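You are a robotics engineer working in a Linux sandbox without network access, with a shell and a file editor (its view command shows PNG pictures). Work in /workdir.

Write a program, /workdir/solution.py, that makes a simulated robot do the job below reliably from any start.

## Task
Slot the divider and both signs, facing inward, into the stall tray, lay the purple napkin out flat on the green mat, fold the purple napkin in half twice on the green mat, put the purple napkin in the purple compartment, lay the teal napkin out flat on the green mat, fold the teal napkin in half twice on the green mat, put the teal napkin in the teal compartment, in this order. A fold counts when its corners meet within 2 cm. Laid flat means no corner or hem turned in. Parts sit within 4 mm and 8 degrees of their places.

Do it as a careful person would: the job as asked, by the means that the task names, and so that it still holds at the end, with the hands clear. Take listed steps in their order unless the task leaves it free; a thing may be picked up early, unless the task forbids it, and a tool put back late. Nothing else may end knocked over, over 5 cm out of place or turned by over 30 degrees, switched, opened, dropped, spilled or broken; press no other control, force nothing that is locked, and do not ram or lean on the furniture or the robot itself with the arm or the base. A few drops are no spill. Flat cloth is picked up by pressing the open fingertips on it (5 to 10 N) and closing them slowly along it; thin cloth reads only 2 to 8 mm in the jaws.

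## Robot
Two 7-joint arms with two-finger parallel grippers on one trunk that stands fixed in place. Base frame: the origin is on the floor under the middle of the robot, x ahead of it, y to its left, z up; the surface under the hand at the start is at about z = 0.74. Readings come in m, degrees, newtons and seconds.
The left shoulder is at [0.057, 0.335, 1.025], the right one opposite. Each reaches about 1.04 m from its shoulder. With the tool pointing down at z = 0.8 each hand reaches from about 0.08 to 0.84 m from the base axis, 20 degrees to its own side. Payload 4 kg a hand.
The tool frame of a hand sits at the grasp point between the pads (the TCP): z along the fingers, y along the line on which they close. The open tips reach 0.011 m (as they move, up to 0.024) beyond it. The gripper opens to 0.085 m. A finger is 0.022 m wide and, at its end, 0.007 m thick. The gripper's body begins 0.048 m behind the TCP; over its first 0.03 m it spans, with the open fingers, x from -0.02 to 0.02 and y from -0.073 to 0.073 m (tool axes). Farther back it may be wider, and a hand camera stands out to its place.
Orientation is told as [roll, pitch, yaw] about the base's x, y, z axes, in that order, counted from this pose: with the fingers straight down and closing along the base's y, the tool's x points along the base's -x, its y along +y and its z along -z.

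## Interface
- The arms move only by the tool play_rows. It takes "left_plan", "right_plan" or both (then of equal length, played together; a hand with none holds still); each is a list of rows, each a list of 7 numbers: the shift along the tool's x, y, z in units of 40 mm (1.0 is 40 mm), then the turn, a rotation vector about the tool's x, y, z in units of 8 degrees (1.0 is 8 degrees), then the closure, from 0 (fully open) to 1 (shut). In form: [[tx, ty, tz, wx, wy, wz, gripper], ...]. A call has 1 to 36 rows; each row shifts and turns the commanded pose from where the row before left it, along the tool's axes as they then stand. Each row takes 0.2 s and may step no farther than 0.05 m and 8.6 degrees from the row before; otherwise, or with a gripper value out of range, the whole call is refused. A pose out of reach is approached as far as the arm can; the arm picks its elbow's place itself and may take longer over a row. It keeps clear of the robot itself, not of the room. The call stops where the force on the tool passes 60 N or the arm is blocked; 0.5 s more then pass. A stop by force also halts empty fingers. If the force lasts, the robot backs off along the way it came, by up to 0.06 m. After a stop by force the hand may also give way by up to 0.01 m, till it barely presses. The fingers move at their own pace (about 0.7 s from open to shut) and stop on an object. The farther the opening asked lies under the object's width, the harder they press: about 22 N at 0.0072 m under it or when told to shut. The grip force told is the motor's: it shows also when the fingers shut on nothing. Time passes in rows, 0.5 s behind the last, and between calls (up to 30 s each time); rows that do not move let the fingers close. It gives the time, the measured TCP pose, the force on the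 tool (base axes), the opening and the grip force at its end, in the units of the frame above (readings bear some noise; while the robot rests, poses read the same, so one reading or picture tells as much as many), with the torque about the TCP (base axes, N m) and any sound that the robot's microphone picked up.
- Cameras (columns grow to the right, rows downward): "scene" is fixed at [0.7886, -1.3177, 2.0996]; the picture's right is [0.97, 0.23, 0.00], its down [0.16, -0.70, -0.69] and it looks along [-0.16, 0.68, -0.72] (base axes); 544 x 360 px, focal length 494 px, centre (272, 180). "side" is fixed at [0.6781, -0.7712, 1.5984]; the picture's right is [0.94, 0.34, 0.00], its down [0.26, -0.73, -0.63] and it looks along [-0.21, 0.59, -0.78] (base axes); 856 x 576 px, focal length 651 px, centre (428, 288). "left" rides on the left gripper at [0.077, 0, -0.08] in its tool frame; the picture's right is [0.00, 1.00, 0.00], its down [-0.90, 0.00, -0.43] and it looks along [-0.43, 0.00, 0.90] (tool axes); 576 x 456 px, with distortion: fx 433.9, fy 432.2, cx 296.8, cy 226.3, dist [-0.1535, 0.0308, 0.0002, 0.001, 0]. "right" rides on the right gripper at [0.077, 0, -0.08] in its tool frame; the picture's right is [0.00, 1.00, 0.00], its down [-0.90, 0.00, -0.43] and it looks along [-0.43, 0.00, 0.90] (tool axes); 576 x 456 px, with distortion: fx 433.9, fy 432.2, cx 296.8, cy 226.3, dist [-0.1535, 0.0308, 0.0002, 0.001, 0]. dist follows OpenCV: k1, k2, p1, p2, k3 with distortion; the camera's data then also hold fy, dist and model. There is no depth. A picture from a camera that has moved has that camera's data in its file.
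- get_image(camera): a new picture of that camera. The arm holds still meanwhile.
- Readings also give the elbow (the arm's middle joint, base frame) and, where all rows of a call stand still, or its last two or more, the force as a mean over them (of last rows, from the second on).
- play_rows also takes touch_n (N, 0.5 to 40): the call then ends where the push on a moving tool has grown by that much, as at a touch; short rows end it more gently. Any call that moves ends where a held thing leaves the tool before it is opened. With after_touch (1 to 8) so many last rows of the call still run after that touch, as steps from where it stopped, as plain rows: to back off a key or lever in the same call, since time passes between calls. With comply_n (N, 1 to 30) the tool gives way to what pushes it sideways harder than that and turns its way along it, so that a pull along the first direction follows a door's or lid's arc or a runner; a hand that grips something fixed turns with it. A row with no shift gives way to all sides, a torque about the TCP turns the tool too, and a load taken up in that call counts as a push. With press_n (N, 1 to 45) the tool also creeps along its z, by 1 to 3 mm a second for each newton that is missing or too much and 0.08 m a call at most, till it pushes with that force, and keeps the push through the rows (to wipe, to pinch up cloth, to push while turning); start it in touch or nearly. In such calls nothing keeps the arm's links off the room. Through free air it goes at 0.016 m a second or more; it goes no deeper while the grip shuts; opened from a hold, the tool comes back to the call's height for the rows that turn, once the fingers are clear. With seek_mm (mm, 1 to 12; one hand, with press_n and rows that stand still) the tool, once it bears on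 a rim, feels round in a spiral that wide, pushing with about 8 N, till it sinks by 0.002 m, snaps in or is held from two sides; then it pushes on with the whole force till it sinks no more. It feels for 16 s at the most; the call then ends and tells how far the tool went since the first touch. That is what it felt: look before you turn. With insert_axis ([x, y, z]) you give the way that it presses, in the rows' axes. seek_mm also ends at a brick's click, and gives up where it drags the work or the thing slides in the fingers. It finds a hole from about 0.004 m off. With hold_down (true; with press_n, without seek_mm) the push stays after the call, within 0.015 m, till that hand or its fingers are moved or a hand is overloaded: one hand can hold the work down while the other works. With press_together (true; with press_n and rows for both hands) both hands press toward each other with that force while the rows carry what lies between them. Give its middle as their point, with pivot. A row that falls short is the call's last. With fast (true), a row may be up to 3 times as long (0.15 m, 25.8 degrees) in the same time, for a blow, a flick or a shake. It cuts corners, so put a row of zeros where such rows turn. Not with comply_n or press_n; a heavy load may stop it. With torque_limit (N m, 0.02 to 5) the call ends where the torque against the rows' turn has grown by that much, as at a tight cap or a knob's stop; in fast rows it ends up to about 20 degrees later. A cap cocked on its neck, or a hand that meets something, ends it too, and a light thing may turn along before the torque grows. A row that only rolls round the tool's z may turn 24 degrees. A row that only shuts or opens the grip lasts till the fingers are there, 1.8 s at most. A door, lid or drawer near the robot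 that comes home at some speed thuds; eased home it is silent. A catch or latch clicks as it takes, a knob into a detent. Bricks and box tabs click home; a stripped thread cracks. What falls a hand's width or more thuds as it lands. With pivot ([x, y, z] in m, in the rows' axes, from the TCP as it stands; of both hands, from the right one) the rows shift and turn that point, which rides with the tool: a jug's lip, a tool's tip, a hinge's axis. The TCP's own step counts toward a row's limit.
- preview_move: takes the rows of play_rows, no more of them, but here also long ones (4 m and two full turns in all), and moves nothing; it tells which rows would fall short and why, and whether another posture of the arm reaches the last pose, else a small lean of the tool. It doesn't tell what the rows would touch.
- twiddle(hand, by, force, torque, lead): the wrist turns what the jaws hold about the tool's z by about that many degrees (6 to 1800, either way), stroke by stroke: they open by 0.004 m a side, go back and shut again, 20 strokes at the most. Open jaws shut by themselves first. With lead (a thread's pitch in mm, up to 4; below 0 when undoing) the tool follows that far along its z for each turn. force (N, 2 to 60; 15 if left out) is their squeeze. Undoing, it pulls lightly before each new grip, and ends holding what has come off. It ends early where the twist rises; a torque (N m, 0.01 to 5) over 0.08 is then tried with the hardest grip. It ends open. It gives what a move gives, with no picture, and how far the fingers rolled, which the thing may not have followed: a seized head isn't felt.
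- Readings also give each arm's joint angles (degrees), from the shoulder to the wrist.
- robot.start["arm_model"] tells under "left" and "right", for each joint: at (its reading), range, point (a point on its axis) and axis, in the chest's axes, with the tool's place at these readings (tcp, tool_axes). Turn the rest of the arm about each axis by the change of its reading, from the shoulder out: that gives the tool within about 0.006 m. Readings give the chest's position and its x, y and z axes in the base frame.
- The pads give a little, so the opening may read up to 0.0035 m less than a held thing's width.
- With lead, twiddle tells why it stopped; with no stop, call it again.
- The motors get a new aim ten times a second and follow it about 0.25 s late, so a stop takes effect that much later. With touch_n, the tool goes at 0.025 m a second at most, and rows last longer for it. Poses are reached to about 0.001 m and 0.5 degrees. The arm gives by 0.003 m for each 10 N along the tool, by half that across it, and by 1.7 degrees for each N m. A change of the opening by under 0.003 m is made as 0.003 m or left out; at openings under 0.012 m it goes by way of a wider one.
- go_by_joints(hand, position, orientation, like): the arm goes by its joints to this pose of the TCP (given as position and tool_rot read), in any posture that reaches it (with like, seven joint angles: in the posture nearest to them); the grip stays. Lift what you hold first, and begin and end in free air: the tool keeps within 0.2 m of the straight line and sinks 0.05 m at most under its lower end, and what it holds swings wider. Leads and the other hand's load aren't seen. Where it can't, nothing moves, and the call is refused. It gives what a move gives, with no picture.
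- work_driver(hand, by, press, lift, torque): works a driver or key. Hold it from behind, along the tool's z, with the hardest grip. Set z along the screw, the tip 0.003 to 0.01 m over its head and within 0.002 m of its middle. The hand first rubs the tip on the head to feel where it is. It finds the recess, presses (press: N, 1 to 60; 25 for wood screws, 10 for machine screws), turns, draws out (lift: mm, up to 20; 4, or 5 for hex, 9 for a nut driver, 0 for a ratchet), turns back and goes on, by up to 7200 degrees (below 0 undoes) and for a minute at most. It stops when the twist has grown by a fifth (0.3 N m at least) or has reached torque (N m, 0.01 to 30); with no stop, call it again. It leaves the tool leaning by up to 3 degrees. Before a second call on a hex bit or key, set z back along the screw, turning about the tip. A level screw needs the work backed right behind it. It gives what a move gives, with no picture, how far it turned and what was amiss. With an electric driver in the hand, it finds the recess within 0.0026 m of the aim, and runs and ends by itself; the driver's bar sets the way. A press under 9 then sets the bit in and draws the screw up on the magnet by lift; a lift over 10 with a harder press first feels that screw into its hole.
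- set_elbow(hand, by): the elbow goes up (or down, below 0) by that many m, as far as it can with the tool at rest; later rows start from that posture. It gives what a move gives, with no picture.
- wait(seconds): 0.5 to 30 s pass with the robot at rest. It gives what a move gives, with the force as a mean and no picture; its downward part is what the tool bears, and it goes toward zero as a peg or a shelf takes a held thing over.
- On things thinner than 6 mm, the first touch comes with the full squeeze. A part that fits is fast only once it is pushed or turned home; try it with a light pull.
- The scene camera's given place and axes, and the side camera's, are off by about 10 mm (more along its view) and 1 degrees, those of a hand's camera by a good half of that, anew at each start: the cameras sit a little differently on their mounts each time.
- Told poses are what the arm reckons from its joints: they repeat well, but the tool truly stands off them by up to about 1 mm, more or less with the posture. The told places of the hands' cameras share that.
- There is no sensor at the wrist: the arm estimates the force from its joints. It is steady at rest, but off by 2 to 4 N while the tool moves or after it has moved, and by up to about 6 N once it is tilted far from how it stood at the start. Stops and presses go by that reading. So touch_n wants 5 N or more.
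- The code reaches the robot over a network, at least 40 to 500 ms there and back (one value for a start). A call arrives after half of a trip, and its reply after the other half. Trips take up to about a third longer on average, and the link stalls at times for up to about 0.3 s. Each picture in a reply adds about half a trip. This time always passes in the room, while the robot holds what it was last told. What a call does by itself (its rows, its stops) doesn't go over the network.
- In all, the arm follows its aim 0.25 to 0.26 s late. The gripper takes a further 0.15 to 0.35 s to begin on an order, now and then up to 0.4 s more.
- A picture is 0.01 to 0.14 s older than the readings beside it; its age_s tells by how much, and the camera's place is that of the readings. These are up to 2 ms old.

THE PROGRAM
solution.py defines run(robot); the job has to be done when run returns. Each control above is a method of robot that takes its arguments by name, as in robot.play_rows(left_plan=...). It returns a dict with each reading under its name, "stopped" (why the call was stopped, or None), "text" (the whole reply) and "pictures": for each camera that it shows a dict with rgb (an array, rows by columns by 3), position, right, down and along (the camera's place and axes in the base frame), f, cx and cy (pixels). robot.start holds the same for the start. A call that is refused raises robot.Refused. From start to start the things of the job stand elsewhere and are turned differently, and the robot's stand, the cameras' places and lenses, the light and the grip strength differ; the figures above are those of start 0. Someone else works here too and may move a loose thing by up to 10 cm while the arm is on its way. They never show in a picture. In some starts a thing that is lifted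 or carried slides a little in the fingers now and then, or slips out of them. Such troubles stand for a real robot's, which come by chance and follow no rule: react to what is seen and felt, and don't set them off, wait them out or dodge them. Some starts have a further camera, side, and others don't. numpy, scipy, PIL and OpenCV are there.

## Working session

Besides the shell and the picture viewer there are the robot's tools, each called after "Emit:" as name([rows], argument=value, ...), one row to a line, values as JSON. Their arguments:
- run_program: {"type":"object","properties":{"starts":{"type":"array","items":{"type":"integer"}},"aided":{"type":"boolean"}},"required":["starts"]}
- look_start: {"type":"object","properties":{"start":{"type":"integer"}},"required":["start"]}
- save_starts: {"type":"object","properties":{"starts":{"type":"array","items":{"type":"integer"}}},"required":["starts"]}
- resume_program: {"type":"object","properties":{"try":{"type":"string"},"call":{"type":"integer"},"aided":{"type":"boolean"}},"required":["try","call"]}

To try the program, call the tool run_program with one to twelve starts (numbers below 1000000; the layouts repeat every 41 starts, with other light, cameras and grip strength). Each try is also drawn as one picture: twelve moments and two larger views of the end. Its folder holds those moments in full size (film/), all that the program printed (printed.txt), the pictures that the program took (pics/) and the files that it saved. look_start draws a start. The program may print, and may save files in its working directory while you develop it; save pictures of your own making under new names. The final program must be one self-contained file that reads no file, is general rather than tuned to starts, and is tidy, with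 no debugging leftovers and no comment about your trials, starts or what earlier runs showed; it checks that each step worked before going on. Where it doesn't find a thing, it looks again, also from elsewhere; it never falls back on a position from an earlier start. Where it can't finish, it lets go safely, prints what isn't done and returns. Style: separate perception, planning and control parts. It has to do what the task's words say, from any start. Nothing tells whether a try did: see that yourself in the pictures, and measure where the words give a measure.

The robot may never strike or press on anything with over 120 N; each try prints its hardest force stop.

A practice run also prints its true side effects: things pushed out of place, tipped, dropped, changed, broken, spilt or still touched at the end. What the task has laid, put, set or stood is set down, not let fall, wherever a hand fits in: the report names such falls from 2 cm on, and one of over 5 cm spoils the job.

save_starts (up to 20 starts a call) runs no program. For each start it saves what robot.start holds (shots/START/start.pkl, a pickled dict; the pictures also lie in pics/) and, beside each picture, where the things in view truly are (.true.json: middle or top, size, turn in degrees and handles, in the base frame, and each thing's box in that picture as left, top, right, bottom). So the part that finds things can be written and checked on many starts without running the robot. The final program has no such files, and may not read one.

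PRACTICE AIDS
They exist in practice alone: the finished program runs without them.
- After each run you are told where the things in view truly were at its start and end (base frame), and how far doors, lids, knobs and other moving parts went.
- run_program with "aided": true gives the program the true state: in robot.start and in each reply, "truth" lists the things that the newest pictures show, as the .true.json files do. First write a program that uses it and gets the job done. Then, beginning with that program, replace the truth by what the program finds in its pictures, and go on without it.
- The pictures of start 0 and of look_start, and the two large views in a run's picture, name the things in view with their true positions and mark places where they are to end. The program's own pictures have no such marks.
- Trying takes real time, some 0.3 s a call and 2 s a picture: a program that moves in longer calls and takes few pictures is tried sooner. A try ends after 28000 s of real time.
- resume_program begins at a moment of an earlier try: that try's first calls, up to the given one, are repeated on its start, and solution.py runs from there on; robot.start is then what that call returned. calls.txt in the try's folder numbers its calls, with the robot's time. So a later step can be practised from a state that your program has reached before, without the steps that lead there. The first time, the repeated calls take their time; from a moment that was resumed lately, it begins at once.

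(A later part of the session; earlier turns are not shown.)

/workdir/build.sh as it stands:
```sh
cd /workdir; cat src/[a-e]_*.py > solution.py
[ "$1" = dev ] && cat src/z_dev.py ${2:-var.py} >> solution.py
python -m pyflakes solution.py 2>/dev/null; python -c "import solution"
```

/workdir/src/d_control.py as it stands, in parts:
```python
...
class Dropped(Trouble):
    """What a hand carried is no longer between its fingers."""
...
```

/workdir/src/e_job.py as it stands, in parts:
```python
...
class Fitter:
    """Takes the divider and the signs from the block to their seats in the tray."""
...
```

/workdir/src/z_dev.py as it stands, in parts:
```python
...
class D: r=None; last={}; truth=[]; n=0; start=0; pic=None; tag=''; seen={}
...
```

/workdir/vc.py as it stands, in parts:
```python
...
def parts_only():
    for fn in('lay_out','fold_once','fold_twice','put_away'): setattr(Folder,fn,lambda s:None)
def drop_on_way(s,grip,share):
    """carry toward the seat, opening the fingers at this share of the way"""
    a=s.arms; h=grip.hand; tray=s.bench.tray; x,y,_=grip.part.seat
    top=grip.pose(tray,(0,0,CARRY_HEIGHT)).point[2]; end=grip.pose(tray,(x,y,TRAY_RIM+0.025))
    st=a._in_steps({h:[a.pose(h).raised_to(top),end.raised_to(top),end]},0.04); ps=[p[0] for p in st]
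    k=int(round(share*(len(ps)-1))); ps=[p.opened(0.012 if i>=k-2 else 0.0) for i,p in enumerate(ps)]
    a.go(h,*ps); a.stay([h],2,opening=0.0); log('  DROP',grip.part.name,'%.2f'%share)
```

```bash
cd /workdir && sed -n 330,650p src/b_see.py; cat pl.sh pp.sh cl.py
```

```text
    return tray if support >= 12 else None


def brown_mask(view):
    green, blue, _ = view.tints()
    return (green < -0.08) & (blue < -0.02) & (blue - green > -0.03)


def find_block(picture, around, span):
    view = TopView(picture, around, span, 0.003, BLOCK_TOP)
    block, score = view.best_match([(brown_mask(view), 0.0, BLOCK_SIZE)], np.arange(-45, 46, 3), rim=0.015)
    return block if score > 0.5 else None


def block_marks(picture, block):
    """The block's outline against the table: its foot on the sides that face the camera, else its top."""
    marks = Marks.outline(BLOCK_SIZE, BLOCK_TOP, LESS_GREEN * 2.5, margin=0.004, spacing=0.003)
    facing = np.sum((block.to_own(picture.place) - marks.points) * marks.outward, axis=1) > 0
    marks.points[facing, 2] = TABLE
    return marks


def fit_block(picture, guess):
    block, support = fit_place(picture, partial(block_marks, picture), guess, (0.007, 0.004, 0.002))
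    return block if support >= 15 else None


# ---- The divider and the signs -------------------------------------------------------

FLOWER_HEIGHT = 0.045


def sign_offset(picture, place, foot):
    """How far along and above this foot point a sign stands, by the flower on its -x face; None if none shows."""
    y, z = np.meshgrid(np.arange(-0.03, 0.03, 0.0005), np.arange(-0.025, 0.035, 0.0005))
    face = np.stack([np.full_like(y, -0.001), y, z + FLOWER_HEIGHT], axis=-1) + foot
    log, seen = picture.read(picture.project(place.to_base(face)))
    flower = seen & (cv2.GaussianBlur(log @ MORE_PURPLE, (0, 0), 1.5) > 0.2)
    if not 400 < flower.sum() < 2000:
        return None
    return np.array([y[flower].mean(), z[flower].mean()])


def divider_rise(picture, tray):
    """How high the divider's ends stand over their places, by how much purple felt it hides from the teal side."""
    x, top, rises = DIVIDER.seat[0] - DIVIDER.size[0] / 2, DIVIDER.seat[2] + DIVIDER.size[2], []
    for side in (-1, 1):
        marks = Marks.line([x, side * 0.02, top], [x, side * 0.065, top], Z, -MORE_PURPLE, 0.003)
        edge = sight(picture, marks, tray.to_base, 0.05, 0.3)
        if len(edge.scale) < 5:
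            return None
        rises.append(-np.median(edge.misfit(tray.to_base) / edge.scale))
    beside = TopView(picture, tray.shifted(x + 0.025), (0.01, 0.1), 0.002, TRAY_FLOOR)
    return np.array(rises) if np.median(beside.tints()[0]) > DYED_TINT["teal"] else None


def end_offset(picture, part, place, side):
    """How far along y from this place a part stands on the mat, by where its end on that side shows."""
    eye = place.to_own(picture.place)
    corner = max(part.outline + part.middle + TABLE * Z, key=lambda c: side * (c - eye)[1] / (eye - c)[2])
    marks = Marks.line(corner - 0.0003 * X, corner + 0.0003 * X, side * Y, -GREENER, 0.0002)
    edge = sight(picture, marks, place.to_base, 0.015, 0.12, smear=1)
    return -side * float(np.median(edge.misfit(place.to_base) / edge.scale)) if len(edge.scale) else 0.0


def is_seated(picture, part, tray):
    offset = divider_rise(picture, tray) if part is DIVIDER else sign_offset(picture, tray, part.seat)
    return offset is not None and np.abs(offset).max() < 0.006


# ---- A part that has fallen ----------------------------------------------------------

LAID_FLAT = np.array([-Z, Y, X])


@dataclass(frozen=True)
class Board:
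    """A part's middle and axes, however it has come to lie."""
    middle: np.ndarray
    axes: np.ndarray


class Change:
    """What speaks for a pale thing having come into a line of sight, from two pictures taken at the same place.

    Where the earlier picture is hidden, the block's top is taken to have been bare.
    """

    def __init__(self, before, after, around, block):
        old, self.view = (TopView(picture, around, (0.6, 0.7), 0.001, BLOCK_TOP) for picture in (before, after))
        self.eye, compared = after.place, old.seen & self.view.seen
        gain = cv2.GaussianBlur(self.view.log - old.log, (0, 0), 1.0)
        gain -= np.median(gain[compared], axis=0)
        on_block = np.all(np.abs(block.to_own(old.points)[..., :2]) < np.array(BLOCK_SIZE) / 2 - 0.002, axis=-1)
        bare = on_block & self.view.seen & ~compared
        if (on_block & compared).any():
            gain[bare] = self.view.log[bare] - np.median(self.view.log[on_block & compared] - gain[on_block & compared], axis=0)
        gain = np.maximum(gain.max(axis=2), gain @ BLUER - 0.05).astype(np.float32)
        paler = np.clip(2.5 * gain / np.maximum(cv2.dilate(gain, disc(3)), 0.17) - 1, 0, 1)
        green, blue, _ = self.view.tints()
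        dyed = (green > 0.1) | (blue > 0.1) | brown_mask(self.view)
        dyed = cv2.morphologyEx(dyed.astype(np.uint8), cv2.MORPH_OPEN, disc(4)) > 0
        evidence = np.where(dyed, -1.0 * self.view.seen, (1.5 * paler - 0.5) * (compared | bare))
        self.evidence = cv2.GaussianBlur(evidence.astype(np.float32), (0, 0), 1.5)

    def support(self, middles, axes, skin):
        """For boards at these places: the evidence summed over each one's silhouette, in parts of its face's area."""
        points, areas = (own @ axes.transpose(0, 2, 1) for own in skin)
        rays = middles[:, None] - self.eye + points
        stretch = (BLOCK_TOP - self.eye[2]) / rays[..., 2:]
        cells = (self.view.place.to_own(self.eye + rays * stretch)[..., :2] - [self.view.xs[0], self.view.ys[0]]) / self.view.cell
        evidence = cv2.remap(self.evidence, cells[..., ::-1].astype(np.float32), None, cv2.INTER_LINEAR)
        covered = np.abs(np.einsum("ijk,ijk->ij", rays, areas) / rays[..., 2]) * stretch[..., 0] ** 2
        return np.sum(evidence * covered, axis=1)


def find_fallen(changes, part, count=600):
    """The board whose silhouettes best match what has changed, by a search that narrows step by step; None if none does."""
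    rng, skin = np.random.default_rng(0), part.skin()

    def rate(middles, turns):
        axes = turns.as_matrix()
        sunk = np.maximum(TABLE - middles[:, 2] - (axes[:, 2] @ part.outline.T).min(axis=1), 0)
        return np.mean([change.support(middles, axes, skin) for change in changes], axis=0) - 30 * sunk

    heat = cv2.GaussianBlur(sum(np.maximum(change.evidence, 0) ** 2 for change in changes), (0, 0), 12).ravel() ** 3.0 + 1e-9
    middles = changes[0].view.points.reshape(-1, 3)[rng.choice(len(heat), count, p=heat / heat.sum())]
    middles[:, 2] += rng.uniform(-0.015, 0.03, count)
    flat = Rotation.from_rotvec(rng.normal(0, 0.5, (count, 3))) * Rotation.from_euler(
        "yz", np.c_[np.full(count, np.pi / 2), rng.uniform(0, 2 * np.pi, count)])
    upright = Rotation.from_rotvec(rng.normal(0, 0.1, (count, 3)))
    turns = Rotation.concatenate([flat[::2], upright[::2]])
    scores = rate(middles, turns)
    for step, size in enumerate(np.geomspace(1, 0.03, 200)):
        scale = size * rng.uniform(0, 1, (count, 2)) ** 2
        new_middles = middles + rng.normal(0, 0.02, (count, 3)) * scale[:, :1]
        new_turns = Rotation.from_rotvec(rng.normal(0, 0.6, (count, 3)) * scale[:, 1:]) * turns
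        pooled = np.r_[scores, rate(new_middles, new_turns)]
        keep = np.arange(count) + count * (pooled[count:] > scores)
        if step % 20 == 19:
            keep = np.resize(keep[np.argsort(-pooled[keep])[:count // 2]], count)
        middles, turns, scores = np.r_[middles, new_middles][keep], Rotation.concatenate([turns, new_turns])[keep], pooled[keep]
    best = np.argmax(scores)
    Change.score = scores[best]
    return Board(middles[best] - part.size[0] / 2 * Z, turns[best].as_matrix()) if scores[best] > 0.018 else None


def flat_marks(part):
    """The outline of a part that lies on the mat with its upper edge toward +x."""
    corners, lines = part.outline @ LAID_FLAT + (TABLE + part.size[0] / 2) * Z, []
    for start, end in zip(corners, np.roll(corners, -1, axis=0)):
        along = unit(end - start)
        lines.append(Marks.line(start + 0.003 * along, end - 0.003 * along, np.cross(Z, along), REDDER, 0.002))
    return Marks.join(lines)


def part_on_mat(picture, part, mat):
    """The place of a part that lies flat on the mat, and whether a print shows on it; None if it is not there."""
    view = TopView(picture, mat, MAT_SIZE, 0.002)
    red = view.log @ REDDER
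    pale = red > np.median(red[view.seen]) + 0.45
    steps = [(pale, (low + high - part.size[2]) / 2, (high - low, 2 * y))
             for (y, low), (_, high) in zip(part.flank[::2], part.flank[1::2])]
    rough, score = view.best_match(steps, range(0, 360, 4), rim=0.008)
    place, support = fit_place(picture, lambda _: flat_marks(part), rough, (0.006, 0.003, 0.002), 0.3)
    face = place.to_base(part.face_points(0.002) @ LAID_FLAT + TABLE * Z)
    printed = np.mean(picture.read(picture.project(face)[None])[0] @ MORE_PURPLE > 0.15) > 0.02
    return (place, printed) if score > 0.5 and support >= 20 else None


# ---- The napkins ---------------------------------------------------------------------

OPEN_CORNER = (Y - X) / np.sqrt(2)
BORDER_INSET = 0.018
CORNER_COVER = 0.44
DYED_TINT = {"purple": 0.16, "teal": 0.33}
CLOTH_WEIGHTS = {"purple": MORE_PURPLE + 0.3 * BRIGHTER, "teal": BLUER + 0.5 * BRIGHTER}


def cloth_mask(view, colour, tray):
    """Where this napkin lies outside the tray, its print included."""
    green, blue, _ = view.tints()
    if colour == "purple":
        mask = (blue > 0.08) & (green < 0.05)
    else:
        mask = (green > 0.12) & (blue + 0.3 * green > MAT_TINT[1] + 0.3 * MAT_TINT[0] + 0.075)
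    in_tray = np.all(np.abs(tray.to_own(view.points)[..., :2]) < np.array(TRAY_SIZE) / 2 + 0.01, axis=-1)
    return mask & ~in_tray & view.seen


def find_napkin(picture, colour, tray, around, span):
    view = TopView(picture, around, span, 0.004)
    napkin, score = view.best_match([(cloth_mask(view, colour, tray), 0.0, (NAPKIN, NAPKIN))], np.arange(-44, 45, 2), 0.015)
    return napkin if score > 0.5 else None


def hem_marks(colour):
    return Marks.outline((NAPKIN, NAPKIN), TABLE, CLOTH_WEIGHTS[colour], spacing=0.005)


def fit_napkin(picture, guess, colour):
    napkin, support = fit_place(picture, lambda _: hem_marks(colour), guess, (0.008, 0.005, 0.004), 0.2)
    return napkin if support >= 15 else None


def lies_flat(picture, colour, napkin):
    """Whether the hems show along the outline of the whole square."""
    return share_seen(picture, hem_marks(colour), napkin, 0.008) > 0.8


def midline_point(picture, colour, napkin, y):
    """The point halfway between the two hems, at this y of a flat napkin."""
    middle = 0.0
    for side in (-1, 1):
        marks = Marks.line([side * NAPKIN / 2, y - 0.03, TABLE], [side * NAPKIN / 2, y + 0.015, TABLE], side * X,
                           CLOTH_WEIGHTS[colour], 0.003)
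        hem = sight(picture, marks, napkin.to_base, 0.007, 0.2)
        if len(hem.scale) >= 5:
            middle -= side * np.median(hem.misfit(napkin.to_base) / hem.scale) / 2
    return napkin.at(middle, y)


def disc(radius):
    return (np.hypot(*np.mgrid[-radius:radius + 1, -radius:radius + 1]) < radius + 0.3).astype(np.uint8)


def largest_patch(mask):
    _, labels, stats, _ = cv2.connectedComponentsWithStats(mask.astype(np.uint8), connectivity=4)
    return labels == 1 + np.argmax(np.r_[stats[1:, cv2.CC_STAT_AREA], 0])


class Packet:
    """The outline of a folded napkin, measured in the frame of `place`."""

    def __init__(self, view, mask):
        mask = cv2.morphologyEx(mask.astype(np.uint8), cv2.MORPH_OPEN, np.ones((5, 5), np.uint8))
        outlines, _ = cv2.findContours(mask, cv2.RETR_EXTERNAL, cv2.CHAIN_APPROX_NONE)
        if not outlines:
            raise Trouble("the napkin is not to be seen")
        self.mask = cv2.drawContours(np.zeros_like(mask), [max(outlines, key=cv2.contourArea)], 0, 1, -1) > 0
        self.view, self.place = view, view.place
        self.area = self.mask.sum() * view.cell ** 2
        self.whole = bool(view.seen[cv2.dilate(self.mask.astype(np.uint8), np.ones((5, 5), np.uint8)) > 0].all())
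        self.middle = view.points[self.mask].mean(axis=0)

    @property
    def extent(self):
        return np.ptp(np.percentile(self.place.to_own(self.view.points[self.mask])[:, :2], (2, 98), axis=0), axis=0) / 0.96

    def span_x(self, y, half=0.012):
        """Near and far end of the cloth along the line at this y."""
        return self._span(self.mask.T, self.view.ys, self.view.xs, y, half)

    def span_y(self, x, half=0.012):
        return self._span(self.mask, self.view.xs, self.view.ys, x, half)

    def corners(self):
        """The loose corners that show: the top layer's, by its printed border, and those that stick out below it."""
        mask, grid = self.mask.astype(np.uint8), self.place.to_own(self.view.points)
        outward = grid @ OPEN_CORNER

        def tip(region):
            return grid[region][np.argsort(outward[region])[-3:]].mean(axis=0)

        corners = [tip(self.mask)]
        bright = self.view.log @ BRIGHTER
        border = cv2.morphologyEx(bright.astype(np.float32), cv2.MORPH_BLACKHAT, np.ones((7, 7), np.uint8)) > 0.1
        inner = largest_patch(cv2.erode(mask, disc(3)) & ~cv2.dilate(border.astype(np.uint8), disc(1)))
        if inner.any() and (corners[0] - tip(inner)) @ OPEN_CORNER > 0.01:
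            corners.append(tip(inner) + BORDER_INSET * OPEN_CORNER)

        cover = cv2.filter2D(cv2.GaussianBlur(mask.astype(np.float32), (0, 0), 1.0), -1, disc(6) / disc(6).sum())
        rim = self.mask & (cv2.erode(mask, disc(1)) == 0) & (outward > outward[self.mask].max() - 0.02)
        cover[~rim] = 1.0
        corners += list(grid[(cover < CORNER_COVER) & (cover == cv2.erode(cover, disc(3)))])
        return np.array(corners)

    def corner_spread(self):
        corners = self.corners()
        return float(np.linalg.norm(corners[:, None] - corners, axis=2).max())

    def _span(self, mask, lines, steps, at, half):
        rows = mask[(np.abs(lines - at) <= half) & mask.any(axis=1)]
        if not len(rows):
            raise Trouble("the napkin is not where its outline should be")
        return (float(np.median(steps[rows.argmax(axis=1)])) - self.view.cell / 2,
                float(np.median(steps[::-1][rows[:, ::-1].argmax(axis=1)])) + self.view.cell / 2)


def packet_on_mat(picture, colour, tray, around):
    """A folded napkin, in a frame at its middle whose y runs along its long hems."""
    def outline(place):
        view = TopView(picture, place, (0.36, 0.44), 0.001, TABLE + 0.001)
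        return Packet(view, cloth_mask(view, colour, tray))

    packet = outline(around)
    packet = outline(Place(*packet.middle[:2], around.yaw))
    base = 0.32 * np.ptp(packet.span_y(0.0))
    slope = (packet.span_x(-base)[0] - packet.span_x(base)[0]) / (2 * base)
    return outline(Place(*packet.middle[:2], around.yaw + np.degrees(np.arctan(slope))))


def packet_unmoved(picture, colour, tray, packet):
    view = TopView(picture, packet.place, (0.36, 0.44), 0.001, TABLE + 0.001)
    before = packet.mask & view.seen
    return np.sum(cloth_mask(view, colour, tray) & before) >= 0.8 * before.sum()


def packet_in_tray(picture, colour, tray):
    """A folded napkin on felt of its own hue, from which it differs by being paler."""
    view = TopView(picture, tray.shifted(COMPARTMENT_X[colour]), (0.184, 0.184), 0.001, TRAY_FLOOR + 0.002)
    green, blue, bright = view.tints()
    tint = blue if colour == "purple" else green
    dyed = cv2.erode((view.seen & (tint > DYED_TINT[colour])).astype(np.uint8), np.ones((5, 5), np.uint8)) > 0
    if dyed.sum() < 0.3 * dyed.size:
        raise Trouble(f"the {colour} compartment is not to be seen")
    paleness = bright - 3 * tint
    level = np.mean(np.percentile(paleness[dyed], (12, 75)))
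    pale = cv2.morphologyEx((dyed & (paleness > level)).astype(np.uint8), cv2.MORPH_OPEN, np.ones((2, 2), np.uint8))
    return Packet(view, cv2.morphologyEx(pale, cv2.MORPH_CLOSE, disc(4)))
r=$1; shift
for s in "$@"; do echo "== $s"; sed '/LAY_OUT purple/,$d' runs/${r}_start$s/log.txt | grep -v "fit_tray\|fit_block\|find_block\|fit_napkin\|cal \|END\|induced\|sign_offset.*None\|divider_rise.*None\|left the tool\|lower to 7[67]\|on mat" | sed 's/array//g; s/  */ /g; s/np\.\(True\|False\)_/\1/; s/[(),'"'"']//g; s/lean \[0. 0. 0.\]//; s/Trying again: the//' | cut -c1-${W:-150} | head -${N:-40}; done
# pp.sh run start from-pattern nlines
sed -n "/$3/,/LAY_OUT purple/p" runs/$1_start$2/log.txt | grep -v "fit_tray\|fit_block\|find_block\|sign_offset.*None\|left the tool\|thing left\|divider_rise\|lower to 7[67]\|fit_napkin" | sed 's/array//g; s/  */ /g; s/np\.\(True\|False\)_/\1/; s/[(),'"'"']//g; s/Trying again: the//; s/lean \[0. 0. 0.\]//' | cut -c1-${W:-150} | head -$4
import glob,re,sys,os
n=sys.argv[1] if len(sys.argv)>1 else sorted(os.listdir('runs'))[-1][:3]; full=len(sys.argv)>2
rows=[]
for r in sorted(glob.glob(f'runs/{n}_*')):
    cur=['']; txt=open(r+'/log.txt').read(); last=None; f1=True
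    for l in txt.splitlines():
        l=re.sub(r'^\[ *\d+\] +','',l)
        if l.startswith('LAY_OUT'): cur=[' '.join(l.split()[2:])+' '+r[9:].replace('start','s')+l[8]]; rows.append(cur); f1=True
        elif l.startswith('pinch'): cur.append('w'+','.join('%.1f'%(float(x)*1000) for x in re.findall(r'[\d.]+',l)))
        elif l.startswith('nudge') and not l.startswith('nudge 30'): cur.append('>'+l.split()[1]+(l.split()[2] if float(l.split()[2][1:])>9 else ''))
        elif l.startswith('FOLD_ONCE'): f1=False; cur.append('|')
        elif l.startswith('FOLD_TWICE'): cur.append('|')
        elif l.startswith(('LOOK','snap')):
            g=re.search(r'GAP (\d+)',l); g=int(g.group(1)) if g else -1; seen=l.split()[-1] if 'seen' in l else l.split()[1]
            if f1: cur.append('F1 %d'%g)
            elif (g,l.split()[1])!=last or cur[-1]!='|': cur.append('G%d[%s]'%(g,seen)+(''.join(re.findall(r'\([-\d,]+\)',l)) if g>20 or full else ''))
            last=(g,l.split()[1])
        elif l.startswith(('TROUBLE','packet_unm','REACH','stop')): cur.append('!'+l[:60])
    if 'Error' in txt: print(r,txt[-500:])
    p=open(r+'/printed.txt').read()[:90]
    if p.strip(): print(r,p)
for c in sorted(rows): print(' '.join(c))
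```

```bash
cd /workdir && cat > v40.py <<'EOF'
HELP=False
ATTEMPTS=9
def variant(robot):
    rng=np.random.default_rng(D.start+1000); done=set()
    ins=Fitter._insert
    def insert(s,grip,in_doubt):
        if grip.part.name not in done and D.start not in (3,13,15,20,24,32,40):
            done.add(grip.part.name); drop_on_way(s,grip,rng.uniform(0.15,1)); raise Dropped('induced')
        return ins(s,grip,in_doubt)
    Fitter._insert=insert
    f=Fitter.fit
    def fit(s,p):
        D.tag=p.name; f(s,p)
    Fitter.fit=fit
    parts_only()
EOF
cat vc.py v40.py > var.py; ./build.sh dev
```

```text
(no output)
```

Emit:
run_program(starts=[3,13,15,20,24,32,18,29,30,34,35,38], aided=true)

```text
start 3: the program ran to its end; ended at 306 s after 164 calls; force stops 0; side effects: none; picture: runs/040_start3/film.png
truly, at the start (base frame, m): plywood divider middle [0.665, -0.106, 0.767], turned -82.0 degrees; stall sign middle [0.614, -0.065, 0.776], turned -82.0 degrees; stall sign middle [0.628, -0.16, 0.776], turned -82.0 degrees; purple napkin middle [0.37, 0.29, 0.74], its own corners [[0.23, 0.43, 0.74], [0.23, 0.15, 0.74], [0.51, 0.15, 0.74], [0.51, 0.43, 0.74]], 100% lying open; green mat top [0.4, -0.035, 0.74], turned -90.0 degrees; purple compartment top [0.331, -0.37, 0.745], turned -90.0 degrees; teal napkin middle [0.67, 0.29, 0.74], its own corners [[0.53, 0.43, 0.74], [0.53, 0.15, 0.74], [0.81, 0.15, 0.74], [0.81, 0.43, 0.74]], 100% lying open; teal compartment top [0.522, -0.37, 0.745], turned -90.0 degrees; stall tray middle [0.435, -0.37, 0.757], turned -90.0 degrees; sign block middle [0.643, -0.109, 0.75], turned -82.0 degrees
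truly, at the end (base frame, m): plywood divider middle [0.426, -0.366, 0.767], turned -90.0 degrees; stall sign middle [0.628, -0.318, 0.79], turned -90.0 degrees; stall sign middle [0.628, -0.413, 0.79], turned -90.0 degrees; purple napkin middle [0.37, 0.29, 0.74], its own corners [[0.23, 0.43, 0.74], [0.23, 0.15, 0.74], [0.51, 0.15, 0.74], [0.51, 0.43, 0.74]], 100% lying open; green mat top [0.4, -0.035, 0.74], turned -90.0 degrees; purple compartment top [0.33, -0.366, 0.745], turned -90.0 degrees; teal napkin middle [0.67, 0.29, 0.74], its own corners [[0.53, 0.43, 0.74], [0.53, 0.15, 0.74], [0.81, 0.15, 0.74], [0.81, 0.43, 0.74]], 100% lying open; teal compartment top [0.521, -0.366, 0.745], turned -90.0 degrees; stall tray middle [0.434, -0.366, 0.757], turned -90.0 degrees

start 13: the program ran to its end; ended at 202 s after 124 calls; force stops 0; side effects: none; picture: runs/040_start13/film.png
truly, at the start (base frame, m): plywood divider middle [0.667, -0.008, 0.767], turned -96.0 degrees; stall sign middle [0.628, 0.044, 0.776], turned -96.0 degrees; stall sign middle [0.619, -0.051, 0.776], turned -96.0 degrees; purple napkin middle [0.37, 0.39, 0.74], its own corners [[0.23, 0.53, 0.74], [0.23, 0.25, 0.74], [0.51, 0.25, 0.74], [0.51, 0.53, 0.74]], 100% lying open; green mat top [0.4, 0.065, 0.74], turned -90.0 degrees; purple compartment top [0.33, -0.27, 0.745], turned -90.0 degrees; teal napkin middle [0.67, 0.39, 0.74], its own corners [[0.53, 0.53, 0.74], [0.53, 0.25, 0.74], [0.81, 0.25, 0.74], [0.81, 0.53, 0.74]], 100% lying open; teal compartment top [0.521, -0.27, 0.745], turned -90.0 degrees; stall tray middle [0.435, -0.27, 0.757], turned -90.0 degrees; sign block middle [0.645, -0.006, 0.75], turned -96.0 degrees
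truly, at the end (base frame, m): plywood divider middle [0.426, -0.269, 0.767], turned -90.0 degrees; stall sign middle [0.629, -0.221, 0.79], turned -90.0 degrees; stall sign middle [0.629, -0.317, 0.79], turned -90.0 degrees; purple napkin middle [0.37, 0.39, 0.74], its own corners [[0.23, 0.53, 0.74], [0.23, 0.25, 0.74], [0.51, 0.25, 0.74], [0.51, 0.53, 0.74]], 100% lying open; green mat top [0.4, 0.065, 0.74], turned -90.0 degrees; purple compartment top [0.33, -0.268, 0.745], turned -90.0 degrees; teal napkin middle [0.67, 0.39, 0.74], its own corners [[0.53, 0.53, 0.74], [0.53, 0.25, 0.74], [0.81, 0.25, 0.74], [0.81, 0.53, 0.74]], 100% lying open; teal compartment top [0.521, -0.269, 0.745], turned -90.0 degrees; stall tray middle [0.435, -0.268, 0.757], turned -90.0 degrees

start 15: the program ran to its end; ended at 240 s after 143 calls; force stops 0; side effects: none; picture: runs/040_start15/film.png
truly, at the start (base frame, m): plywood divider middle [0.663, -0.05, 0.767], turned -104.0 degrees; stall sign middle [0.631, 0.007, 0.776], turned -104.0 degrees; stall sign middle [0.609, -0.087, 0.776], turned -104.0 degrees; purple napkin middle [0.37, 0.34, 0.74], its own corners [[0.23, 0.48, 0.74], [0.23, 0.2, 0.74], [0.51, 0.2, 0.74], [0.51, 0.48, 0.74]], 100% lying open; green mat top [0.4, 0.015, 0.74], turned -90.0 degrees; purple compartment top [0.331, -0.32, 0.745], turned -90.0 degrees; teal napkin middle [0.67, 0.34, 0.74], its own corners [[0.53, 0.48, 0.74], [0.53, 0.2, 0.74], [0.81, 0.2, 0.74], [0.81, 0.48, 0.74]], 100% lying open; teal compartment top [0.522, -0.32, 0.745], turned -90.0 degrees; sign block middle [0.641, -0.045, 0.75], turned -104.0 degrees; stall tray middle [0.435, -0.32, 0.757], turned -90.0 degrees
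truly, at the end (base frame, m): plywood divider middle [0.423, -0.313, 0.767], turned -90.0 degrees; stall sign middle [0.625, -0.266, 0.79], turned -90.0 degrees; stall sign middle [0.625, -0.362, 0.79], turned -90.0 degrees; purple napkin middle [0.37, 0.34, 0.74], its own corners [[0.23, 0.48, 0.74], [0.23, 0.2, 0.74], [0.51, 0.2, 0.74], [0.51, 0.48, 0.74]], 100% lying open; green mat top [0.4, 0.015, 0.74], turned -90.0 degrees; purple compartment top [0.327, -0.312, 0.745], turned -90.0 degrees; teal napkin middle [0.67, 0.34, 0.74], its own corners [[0.53, 0.48, 0.74], [0.53, 0.2, 0.74], [0.81, 0.2, 0.74], [0.81, 0.48, 0.74]], 100% lying open; teal compartment top [0.518, -0.313, 0.745], turned -90.0 degrees; stall tray middle [0.431, -0.313, 0.757], turned -90.0 degrees

start 20: the program ran to its end; ended at 205 s after 124 calls; force stops 0; side effects: none; picture: runs/040_start20/film.png
truly, at the start (base frame, m): plywood divider middle [0.708, -0.056, 0.767], turned -84.0 degrees; stall sign middle [0.659, -0.013, 0.776], turned -84.0 degrees; stall sign middle [0.67, -0.108, 0.776], turned -84.0 degrees; purple napkin middle [0.42, 0.34, 0.74], its own corners [[0.28, 0.48, 0.74], [0.28, 0.2, 0.74], [0.56, 0.2, 0.74], [0.56, 0.48, 0.74]], 100% lying open; green mat top [0.45, 0.015, 0.74], turned -90.0 degrees; purple compartment top [0.381, -0.32, 0.745], turned -90.0 degrees; teal napkin middle [0.72, 0.34, 0.74], its own corners [[0.58, 0.48, 0.74], [0.58, 0.2, 0.74], [0.86, 0.2, 0.74], [0.86, 0.48, 0.74]], 100% lying open; teal compartment top [0.572, -0.32, 0.745], turned -90.0 degrees; stall tray middle [0.485, -0.32, 0.757], turned -90.0 degrees
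truly, at the end (base frame, m): plywood divider middle [0.477, -0.32, 0.767], turned -90.0 degrees; stall sign middle [0.68, -0.272, 0.79], turned -90.0 degrees; stall sign middle [0.68, -0.368, 0.79], turned -90.0 degrees; purple napkin middle [0.42, 0.34, 0.74], its own corners [[0.28, 0.48, 0.74], [0.28, 0.2, 0.74], [0.56, 0.2, 0.74], [0.56, 0.48, 0.74]], 100% lying open; green mat top [0.45, 0.015, 0.74], turned -90.0 degrees; purple compartment top [0.381, -0.32, 0.745], turned -90.0 degrees; teal napkin middle [0.72, 0.34, 0.74], its own corners [[0.58, 0.48, 0.74], [0.58, 0.2, 0.74], [0.86, 0.2, 0.74], [0.86, 0.48, 0.74]], 100% lying open; teal compartment top [0.572, -0.32, 0.745], turned -90.0 degrees; stall tray middle [0.486, -0.32, 0.757], turned -90.0 degrees

start 24: the program ran to its end; ended at 620 s after 292 calls; force stops 0; side effects: none; picture: runs/040_start24/film.png
truly, at the start (base frame, m): plywood divider middle [0.664, -0.108, 0.767], turned -95.0 degrees; stall sign middle [0.624, -0.057, 0.776], turned -95.0 degrees; stall sign middle [0.616, -0.153, 0.776], turned -95.0 degrees; purple napkin middle [0.37, 0.29, 0.74], its own corners [[0.23, 0.43, 0.74], [0.23, 0.15, 0.74], [0.51, 0.15, 0.74], [0.51, 0.43, 0.74]], 100% lying open; green mat top [0.4, -0.035, 0.74], turned -90.0 degrees; purple compartment top [0.33, -0.37, 0.745], turned -90.0 degrees; teal napkin middle [0.67, 0.29, 0.74], its own corners [[0.53, 0.43, 0.74], [0.53, 0.15, 0.74], [0.81, 0.15, 0.74], [0.81, 0.43, 0.74]], 100% lying open; teal compartment top [0.521, -0.37, 0.745], turned -90.0 degrees; sign block middle [0.642, -0.107, 0.75], turned -95.0 degrees; stall tray middle [0.435, -0.37, 0.757], turned -90.0 degrees
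truly, at the end (base frame, m): plywood divider middle [0.357, -0.311, 0.767], turned -89.0 degrees; stall sign middle [0.624, -0.057, 0.776], turned -95.0 degrees; stall sign middle [0.393, -0.445, 0.741], turned -179.0 degrees; purple napkin middle [0.37, 0.29, 0.74], its own corners [[0.23, 0.43, 0.74], [0.23, 0.15, 0.74], [0.51, 0.15, 0.74], [0.51, 0.43, 0.74]], 100% lying open; green mat top [0.4, -0.035, 0.74], turned -90.0 degrees; purple compartment top [0.261, -0.313, 0.745], turned -89.0 degrees; teal napkin middle [0.67, 0.29, 0.74], its own corners [[0.53, 0.43, 0.74], [0.53, 0.15, 0.74], [0.81, 0.15, 0.74], [0.81, 0.43, 0.74]], 100% lying open; teal compartment top [0.452, -0.308, 0.745], turned -89.0 degrees; stall tray middle [0.366, -0.311, 0.757], turned -89.0 degrees

start 32: the program ran to its end; ended at 215 s after 124 calls; force stops 0; side effects: none; picture: runs/040_start32/film.png
truly, at the start (base frame, m): plywood divider middle [0.662, -0.095, 0.767], turned -90.0 degrees; stall sign middle [0.618, -0.047, 0.776], turned -90.0 degrees; stall sign middle [0.618, -0.143, 0.776], turned -90.0 degrees; purple napkin middle [0.37, 0.29, 0.74], its own corners [[0.23, 0.43, 0.74], [0.23, 0.15, 0.74], [0.51, 0.15, 0.74], [0.51, 0.43, 0.74]], 100% lying open; green mat top [0.4, -0.035, 0.74], turned -90.0 degrees; purple compartment top [0.331, -0.37, 0.745], turned -90.0 degrees; teal napkin middle [0.67, 0.29, 0.74], its own corners [[0.53, 0.43, 0.74], [0.53, 0.15, 0.74], [0.81, 0.15, 0.74], [0.81, 0.43, 0.74]], 100% lying open; teal compartment top [0.522, -0.37, 0.745], turned -90.0 degrees; sign block middle [0.64, -0.095, 0.75], turned -90.0 degrees; stall tray middle [0.435, -0.37, 0.757], turned -90.0 degrees
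truly, at the end (base frame, m): plywood divider middle [0.426, -0.369, 0.767], turned -90.0 degrees; stall sign middle [0.629, -0.321, 0.79], turned -90.0 degrees; stall sign middle [0.629, -0.417, 0.79], turned -90.0 degrees; purple napkin middle [0.37, 0.29, 0.74], its own corners [[0.23, 0.43, 0.74], [0.23, 0.15, 0.74], [0.51, 0.15, 0.74], [0.51, 0.43, 0.74]], 100% lying open; green mat top [0.4, -0.035, 0.74], turned -90.0 degrees; purple compartment top [0.33, -0.368, 0.745], turned -90.0 degrees; teal napkin middle [0.67, 0.29, 0.74], its own corners [[0.53, 0.43, 0.74], [0.53, 0.15, 0.74], [0.81, 0.15, 0.74], [0.81, 0.43, 0.74]], 100% lying open; teal compartment top [0.521, -0.369, 0.745], turned -90.0 degrees; stall tray middle [0.435, -0.369, 0.757], turned -90.0 degrees

start 18: the program ran to its end; ended at 695 s after 325 calls; force stops 0; side effects: none; picture: runs/040_start18/film.png
truly, at the start (base frame, m): plywood divider middle [0.712, 0.155, 0.767], turned -90.0 degrees; stall sign middle [0.668, 0.203, 0.776], turned -90.0 degrees; stall sign middle [0.668, 0.107, 0.776], turned -90.0 degrees; purple napkin middle [0.42, 0.54, 0.74], its own corners [[0.28, 0.68, 0.74], [0.28, 0.4, 0.74], [0.56, 0.4, 0.74], [0.56, 0.68, 0.74]], 100% lying open; green mat top [0.45, 0.215, 0.74], turned -90.0 degrees; purple compartment top [0.381, -0.12, 0.745], turned -90.0 degrees; teal napkin middle [0.72, 0.54, 0.74], its own corners [[0.58, 0.68, 0.74], [0.58, 0.4, 0.74], [0.86, 0.4, 0.74], [0.86, 0.68, 0.74]], 100% lying open; teal compartment top [0.572, -0.12, 0.745], turned -90.0 degrees; stall tray middle [0.485, -0.12, 0.757], turned -90.0 degrees
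truly, at the end (base frame, m): plywood divider middle [0.476, -0.117, 0.767], turned -90.0 degrees; stall sign middle [0.679, -0.07, 0.79], turned -90.0 degrees; stall sign middle [0.679, -0.166, 0.79], turned -90.0 degrees; purple napkin middle [0.42, 0.54, 0.74], its own corners [[0.28, 0.68, 0.74], [0.28, 0.4, 0.74], [0.56, 0.4, 0.74], [0.56, 0.68, 0.74]], 100% lying open; green mat top [0.45, 0.215, 0.74], turned -90.0 degrees; purple compartment top [0.38, -0.116, 0.745], turned -90.0 degrees; teal napkin middle [0.72, 0.54, 0.74], its own corners [[0.58, 0.68, 0.74], [0.58, 0.4, 0.74], [0.86, 0.4, 0.74], [0.86, 0.68, 0.74]], 100% lying open; teal compartment top [0.571, -0.117, 0.745], turned -90.0 degrees

start 29: the program ran to its end; ended at 565 s after 269 calls; force stops 0; side effects: none; picture: runs/040_start29/film.png
truly, at the start (base frame, m): plywood divider middle [0.662, 0.005, 0.767], turned -90.0 degrees; stall sign middle [0.618, 0.053, 0.776], turned -90.0 degrees; stall sign middle [0.618, -0.043, 0.776], turned -90.0 degrees; purple napkin middle [0.37, 0.39, 0.74], its own corners [[0.23, 0.53, 0.74], [0.23, 0.25, 0.74], [0.51, 0.25, 0.74], [0.51, 0.53, 0.74]], 100% lying open; green mat top [0.4, 0.065, 0.74], turned -90.0 degrees; purple compartment top [0.33, -0.27, 0.745], turned -90.0 degrees; teal napkin middle [0.67, 0.39, 0.74], its own corners [[0.53, 0.53, 0.74], [0.53, 0.25, 0.74], [0.81, 0.25, 0.74], [0.81, 0.53, 0.74]], 100% lying open; teal compartment top [0.521, -0.27, 0.745], turned -90.0 degrees; stall tray middle [0.435, -0.27, 0.757], turned -90.0 degrees; sign block middle [0.64, 0.005, 0.75], turned -90.0 degrees
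truly, at the end (base frame, m): plywood divider middle [0.397, 0.014, 0.762], turned -180.0 degrees; stall sign middle [0.617, 0.053, 0.776], turned -90.0 degrees; stall sign middle [0.617, -0.043, 0.776], turned -90.0 degrees; purple napkin middle [0.37, 0.39, 0.74], its own corners [[0.23, 0.53, 0.74], [0.23, 0.25, 0.74], [0.51, 0.25, 0.74], [0.51, 0.53, 0.74]], 100% lying open; green mat top [0.4, 0.065, 0.74], turned -90.0 degrees; purple compartment top [0.331, -0.27, 0.745], turned -90.0 degrees; teal napkin middle [0.67, 0.39, 0.74], its own corners [[0.53, 0.53, 0.74], [0.53, 0.25, 0.74], [0.81, 0.25, 0.74], [0.81, 0.53, 0.74]], 100% lying open; teal compartment top [0.522, -0.27, 0.745], turned -90.0 degrees; stall tray middle [0.435, -0.27, 0.757], turned -90.0 degrees

start 30: the program ran to its end; ended at 563 s after 279 calls; force stops 0; side effects: none; picture: runs/040_start30/film.png
truly, at the start (base frame, m): plywood divider middle [0.662, -0.095, 0.767], turned -90.0 degrees; stall sign middle [0.618, -0.047, 0.776], turned -90.0 degrees; stall sign middle [0.618, -0.143, 0.776], turned -90.0 degrees; purple napkin middle [0.37, 0.29, 0.74], its own corners [[0.23, 0.43, 0.74], [0.23, 0.15, 0.74], [0.51, 0.15, 0.74], [0.51, 0.43, 0.74]], 100% lying open; green mat top [0.4, -0.035, 0.74], turned -90.0 degrees; purple compartment top [0.331, -0.37, 0.745], turned -90.0 degrees; teal napkin middle [0.67, 0.29, 0.74], its own corners [[0.53, 0.43, 0.74], [0.53, 0.15, 0.74], [0.81, 0.15, 0.74], [0.81, 0.43, 0.74]], 100% lying open; teal compartment top [0.522, -0.37, 0.745], turned -90.0 degrees; stall tray middle [0.435, -0.37, 0.757], turned -90.0 degrees; sign block middle [0.64, -0.095, 0.75], turned -90.0 degrees
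truly, at the end (base frame, m): plywood divider middle [0.426, -0.365, 0.767], turned -90.0 degrees; stall sign middle [0.629, -0.318, 0.79], turned -91.0 degrees; stall sign middle [0.628, -0.414, 0.79], turned -90.0 degrees; purple napkin middle [0.37, 0.29, 0.74], its own corners [[0.23, 0.43, 0.74], [0.23, 0.15, 0.74], [0.51, 0.15, 0.74], [0.51, 0.43, 0.74]], 100% lying open; green mat top [0.4, -0.035, 0.74], turned -90.0 degrees; purple compartment top [0.33, -0.364, 0.745], turned -90.0 degrees; teal napkin middle [0.67, 0.29, 0.74], its own corners [[0.53, 0.43, 0.74], [0.53, 0.15, 0.74], [0.81, 0.15, 0.74], [0.81, 0.43, 0.74]], 100% lying open; teal compartment top [0.521, -0.366, 0.745], turned -90.0 degrees; stall tray middle [0.435, -0.365, 0.757], turned -90.0 degrees

start 34: the program ran to its end; ended at 508 s after 250 calls; force stops 0; side effects: none; picture: runs/040_start34/film.png
truly, at the start (base frame, m): plywood divider middle [0.662, -0.095, 0.767], turned -90.0 degrees; stall sign middle [0.618, -0.047, 0.776], turned -90.0 degrees; stall sign middle [0.618, -0.143, 0.776], turned -90.0 degrees; purple napkin middle [0.37, 0.29, 0.74], its own corners [[0.23, 0.43, 0.74], [0.23, 0.15, 0.74], [0.51, 0.15, 0.74], [0.51, 0.43, 0.74]], 100% lying open; green mat top [0.4, -0.035, 0.74], turned -90.0 degrees; purple compartment top [0.33, -0.37, 0.745], turned -90.0 degrees; teal napkin middle [0.67, 0.29, 0.74], its own corners [[0.53, 0.43, 0.74], [0.53, 0.15, 0.74], [0.81, 0.15, 0.74], [0.81, 0.43, 0.74]], 100% lying open; teal compartment top [0.521, -0.37, 0.745], turned -90.0 degrees; stall tray middle [0.435, -0.37, 0.757], turned -90.0 degrees; sign block middle [0.64, -0.095, 0.75], turned -90.0 degrees
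truly, at the end (base frame, m): plywood divider middle [0.426, -0.366, 0.767], turned -90.0 degrees; stall sign middle [0.629, -0.319, 0.79], turned -90.0 degrees; stall sign middle [0.629, -0.414, 0.79], turned -90.0 degrees; purple napkin middle [0.37, 0.29, 0.74], its own corners [[0.23, 0.43, 0.74], [0.23, 0.15, 0.74], [0.51, 0.15, 0.74], [0.51, 0.43, 0.74]], 100% lying open; green mat top [0.4, -0.035, 0.74], turned -90.0 degrees; purple compartment top [0.33, -0.365, 0.745], turned -90.0 degrees; teal napkin middle [0.67, 0.29, 0.74], its own corners [[0.53, 0.43, 0.74], [0.53, 0.15, 0.74], [0.81, 0.15, 0.74], [0.81, 0.43, 0.74]], 100% lying open; teal compartment top [0.521, -0.366, 0.745], turned -90.0 degrees; stall tray middle [0.435, -0.366, 0.757], turned -90.0 degrees

start 35: the program ran to its end; ended at 673 s after 311 calls; force stops 0; side effects: none; picture: runs/040_start35/film.png
truly, at the start (base frame, m): plywood divider middle [0.662, -0.095, 0.767], turned -90.0 degrees; stall sign middle [0.618, -0.047, 0.776], turned -90.0 degrees; stall sign middle [0.618, -0.143, 0.776], turned -90.0 degrees; purple napkin middle [0.37, 0.29, 0.74], its own corners [[0.23, 0.43, 0.74], [0.23, 0.15, 0.74], [0.51, 0.15, 0.74], [0.51, 0.43, 0.74]], 100% lying open; green mat top [0.4, -0.035, 0.74], turned -90.0 degrees; purple compartment top [0.331, -0.37, 0.745], turned -90.0 degrees; teal napkin middle [0.67, 0.29, 0.74], its own corners [[0.53, 0.43, 0.74], [0.53, 0.15, 0.74], [0.81, 0.15, 0.74], [0.81, 0.43, 0.74]], 100% lying open; teal compartment top [0.522, -0.37, 0.745], turned -90.0 degrees; sign block middle [0.64, -0.095, 0.75], turned -90.0 degrees; stall tray middle [0.435, -0.37, 0.757], turned -90.0 degrees
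truly, at the end (base frame, m): plywood divider middle [0.425, -0.367, 0.767], turned 90.0 degrees; stall sign middle [0.627, -0.319, 0.79], turned -90.0 degrees; stall sign middle [0.627, -0.414, 0.79], turned -90.0 degrees; purple napkin middle [0.37, 0.29, 0.74], its own corners [[0.23, 0.43, 0.74], [0.23, 0.15, 0.74], [0.51, 0.15, 0.74], [0.51, 0.43, 0.74]], 100% lying open; green mat top [0.4, -0.035, 0.74], turned -90.0 degrees; purple compartment top [0.329, -0.366, 0.745], turned -90.0 degrees; teal napkin middle [0.67, 0.29, 0.74], its own corners [[0.53, 0.43, 0.74], [0.53, 0.15, 0.74], [0.81, 0.15, 0.74], [0.81, 0.43, 0.74]], 100% lying open; teal compartment top [0.52, -0.366, 0.745], turned -90.0 degrees; stall tray middle [0.433, -0.366, 0.757], turned -90.0 degrees

start 38: the program ran to its end; ended at 605 s after 263 calls; force stops 0; side effects: none; picture: runs/040_start38/film.png
truly, at the start (base frame, m): plywood divider middle [0.662, -0.095, 0.767], turned -90.0 degrees; stall sign middle [0.618, -0.047, 0.776], turned -90.0 degrees; stall sign middle [0.618, -0.143, 0.776], turned -90.0 degrees; purple napkin middle [0.37, 0.29, 0.74], its own corners [[0.23, 0.43, 0.74], [0.23, 0.15, 0.74], [0.51, 0.15, 0.74], [0.51, 0.43, 0.74]], 100% lying open; green mat top [0.4, -0.035, 0.74], turned -90.0 degrees; purple compartment top [0.33, -0.37, 0.745], turned -90.0 degrees; teal napkin middle [0.67, 0.29, 0.74], its own corners [[0.53, 0.43, 0.74], [0.53, 0.15, 0.74], [0.81, 0.15, 0.74], [0.81, 0.43, 0.74]], 100% lying open; teal compartment top [0.521, -0.37, 0.745], turned -90.0 degrees; sign block middle [0.64, -0.095, 0.75], turned -90.0 degrees; stall tray middle [0.435, -0.37, 0.757], turned -90.0 degrees
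truly, at the end (base frame, m): plywood divider middle [0.427, -0.365, 0.767], turned -90.0 degrees; stall sign middle [0.63, -0.317, 0.79], turned -90.0 degrees; stall sign middle [0.63, -0.413, 0.79], turned -90.0 degrees; purple napkin middle [0.37, 0.29, 0.74], its own corners [[0.23, 0.43, 0.74], [0.23, 0.15, 0.74], [0.51, 0.15, 0.74], [0.51, 0.43, 0.74]], 100% lying open; green mat top [0.4, -0.035, 0.74], turned -90.0 degrees; purple compartment top [0.331, -0.365, 0.745], turned -90.0 degrees; teal napkin middle [0.67, 0.29, 0.74], its own corners [[0.53, 0.43, 0.74], [0.53, 0.15, 0.74], [0.81, 0.15, 0.74], [0.81, 0.43, 0.74]], 100% lying open; teal compartment top [0.522, -0.365, 0.745], turned -90.0 degrees; stall tray middle [0.436, -0.365, 0.757], turned -90.0 degrees
```

```bash
cd /workdir; N=70 W=170 bash pl.sh 040 24 29; for s in 3 13 15 18 20 30 32 34 35 38; do echo $s $(grep -c "Trying again" runs/040_start$s/log.txt) $(grep "Trying again" runs/040_start$s/log.txt | grep -v induced | sed 's/.*Trying again: the//' | cut -c1-45 | tr '\n' '|'); done
```

```text
== 24
[104] over right 0 [ 1. 1. -1.] tilt 4
[112] lower to 740 short 5.5 [-2.7 2.3 2.7]
[117] divider_rise 069_ri [0. 0.]
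[117] SEAT divider [-0. -1. 0.] -90.0 0
[155] over right 0 [ -1. -1. -12.] tilt 0
[157] lower to 756 short 16.2 [-1.7 -0.7 1.6]
[187] PRINT  first sign has slipped out of the fingers.
[218] FOUND 121 1.11 [ 573.7 -398.7 794.7] n [0.04 -0.3 -0.95] [[ 394. -433. 759.] yaw -178.0 tilt 126 [0.74 0.777]]
[218] remedy 1 right catch 72 85 179 47
[242] close right False w 14.1 of 72.0 lean [-2.6 17.4 0. ] tips z 95.1
[242] PRINT  fingers have missed the fallen first sign.
[272] FOUND 144 1.04 [ 580.1 -403.1 785.6] n [0.01 -0.36 -0.93] [[ 393. -439. 759.] yaw 180.0 tilt 127 [0.74 0.778]]
[272] remedy 2 right shove False [ 582.4 -455.3 783. ] [-0.8 55. ]
[291] PRINT  fallen first sign has first had to be shifted.
[321] FOUND 165 1.04 [ 580.  -403.  785.7] n [0.01 -0.36 -0.93] [[ 393. -439. 759.] yaw 180.0 tilt 127 [0.74 0.778]]
[321] remedy 3 right shove True [ 581.3 -422.3 793.2] [-0.8 40. ]
[341] PRINT  fallen first sign has first had to be shifted.
[370] FOUND 187 1.04 [ 576.1 -401.  790.6] n [0.03 -0.33 -0.94] [[ 393. -439. 759.] yaw 180.0 tilt 126 [0.74 0.778]]
[370] remedy 4 right shove True [ 576.1 -401. 790.6] [-113.3 112.9]
[393] PRINT  fallen first sign has first had to be shifted.
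[423] FOUND 209 1.04 [ 579.9 -402.9 786. ] n [0.01 -0.36 -0.93] [[ 393. -439. 759.] yaw 180.0 tilt 126 [0.74 0.777]]
[423] remedy 5 right catch 68 85 163 24
[449] close right False w 14.1 of 67.7  tips z 69.2
[449] PRINT  fingers have missed the fallen first sign.
[478] FOUND 233 1.16 [ 568.3 -388.1 808.7] n [0.02 -0.28 -0.96] [[ 393. -445. 741.] yaw -179.0 tilt 90 [0.74 0.742]]
[478] remedy 6 right catch 72 85 176 59
[503] close right False w 14.1 of 72.0 lean [-1.3 16.3 0. ] tips z 95.6
[503] PRINT  fingers have missed the fallen first sign.
[533] FOUND 256 1.17 [ 568.7 -388.4 808.4] n [0.01 -0.28 -0.96] [[ 393. -445. 741.] yaw -179.0 tilt 90 [0.74 0.742]]
[533] remedy 7 right shove False [ 578.5 -440.4 802.8] [-2.3 55. ]
[554] PRINT  fallen first sign has first had to be shifted.
[583] FOUND 277 1.17 [ 568.6 -388.2 808.6] n [0.01 -0.28 -0.96] [[ 393. -445. 741.] yaw -179.0 tilt 90 [0.74 0.742]]
[583] remedy 8 right shove True [ 573.8 -407.4 814.3] [-1.7 40. ]
[605] PRINT  fallen first sign has first had to be shifted.
[616] PRINT Stopped: the first sign does not come to sit in its slot. Not done: slot the first sign into the tray; slot th
== 29
[107] DROP divider 0.86
[117] divider_rise 069_ri [-17.5 -18.1]
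[119] divider_rise 071_ri [-17.7 -18.3]
[136] FOUND 079 0.87 [ 486.3 -229.2 766.2] n [-0.03 0.19 -0.98] [[ 487. -228. 766.] yaw -84.0 tilt 91 [0.745 0.786]]
[136] remedy 1 right catch 44 68 276 16
[157] close right True w 43.6 of 44.0  tips z 3.0
[189] close left True w 43.9 of 44.0  tips z -1.5
[217] PRINT  divider has slipped out of the fingers.
[228] divider_rise 119_ri [-18. -18.6]
[230] divider_rise 121_ri [-18. -18.6]
[247] FOUND 129 0.24 [395.2 14.5 763. ] n [0.0 0.99 0.11] [[397. 14. 762.] yaw -180.0 tilt 180 [0.74 0.784]]
[266] PRINT  divider cannot be picked up from the mat.
[275] divider_rise 140_ri [-17.9 -18.4]
[276] divider_rise 142_ri [-18.2 -18.7]
[294] FOUND 150 0.24 [394.6 14.7 762.4] n [-0.0 -0.99 -0.12] [[397. 14. 762.] yaw -180.0 tilt 180 [0.74 0.784]]
[312] PRINT  divider cannot be picked up from the mat.
[322] divider_rise 161_ri [-18.1 -18.7]
[323] divider_rise 163_ri [-17.8 -18.4]
[340] FOUND 171 0.24 [395.1 14.5 763.2] n [-0.0 -0.99 -0.11] [[397. 14. 762.] yaw -180.0 tilt 180 [0.74 0.784]]
[360] PRINT  divider cannot be picked up from the mat.
[370] divider_rise 182_ri [-18. -18.6]
[371] divider_rise 184_ri [-17.7 -18.4]
[388] FOUND 192 0.24 [394.8 14.3 763. ] n [-0.0 -0.99 -0.11] [[397. 14. 762.] yaw -180.0 tilt 180 [0.74 0.784]]
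[407] PRINT  divider cannot be picked up from the mat.
[416] divider_rise 203_ri [-17.9 -18.5]
[418] divider_rise 205_ri [-17.9 -18.6]
[435] FOUND 213 0.24 [395.  14.4 763. ] n [-0.0 -0.99 -0.12] [[397. 14. 762.] yaw -180.0 tilt 180 [0.74 0.784]]
[454] PRINT  divider cannot be picked up from the mat.
[464] divider_rise 224_ri [-17.8 -18.4]
[465] divider_rise 226_ri [-17.6 -18.2]
[482] FOUND 234 0.24 [395.2 14.1 763.7] n [0.0 0.99 0.11] [[397. 14. 762.] yaw -180.0 tilt 180 [0.74 0.784]]
[502] PRINT  divider cannot be picked up from the mat.
[511] divider_rise 245_ri [-18. -18.7]
[512] divider_rise 247_ri [-17.8 -18.5]
[530] FOUND 255 0.24 [395.3 13.9 764. ] n [-0.0 -0.99 -0.12] [[397. 14. 762.] yaw -180.0 tilt 180 [0.74 0.784]]
[550] PRINT  divider cannot be picked up from the mat.
[559] divider_rise 266_ri [-18.1 -18.6]
[561] divider_rise 268_ri [-17.9 -18.5]
[561] PRINT Stopped: the divider does not come to sit in its slot. Not done: slot the divider into the tray; slot the firs
3 1 divider has slipped out of the fingers.|
13 0
15 0
18 4 second sign has slipped out of the fingers.|
20 0
30 4 fallen second sign has first had to be shift|
32 0
34 3
35 4 first sign has slipped out of the fingers.|
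38 3
```

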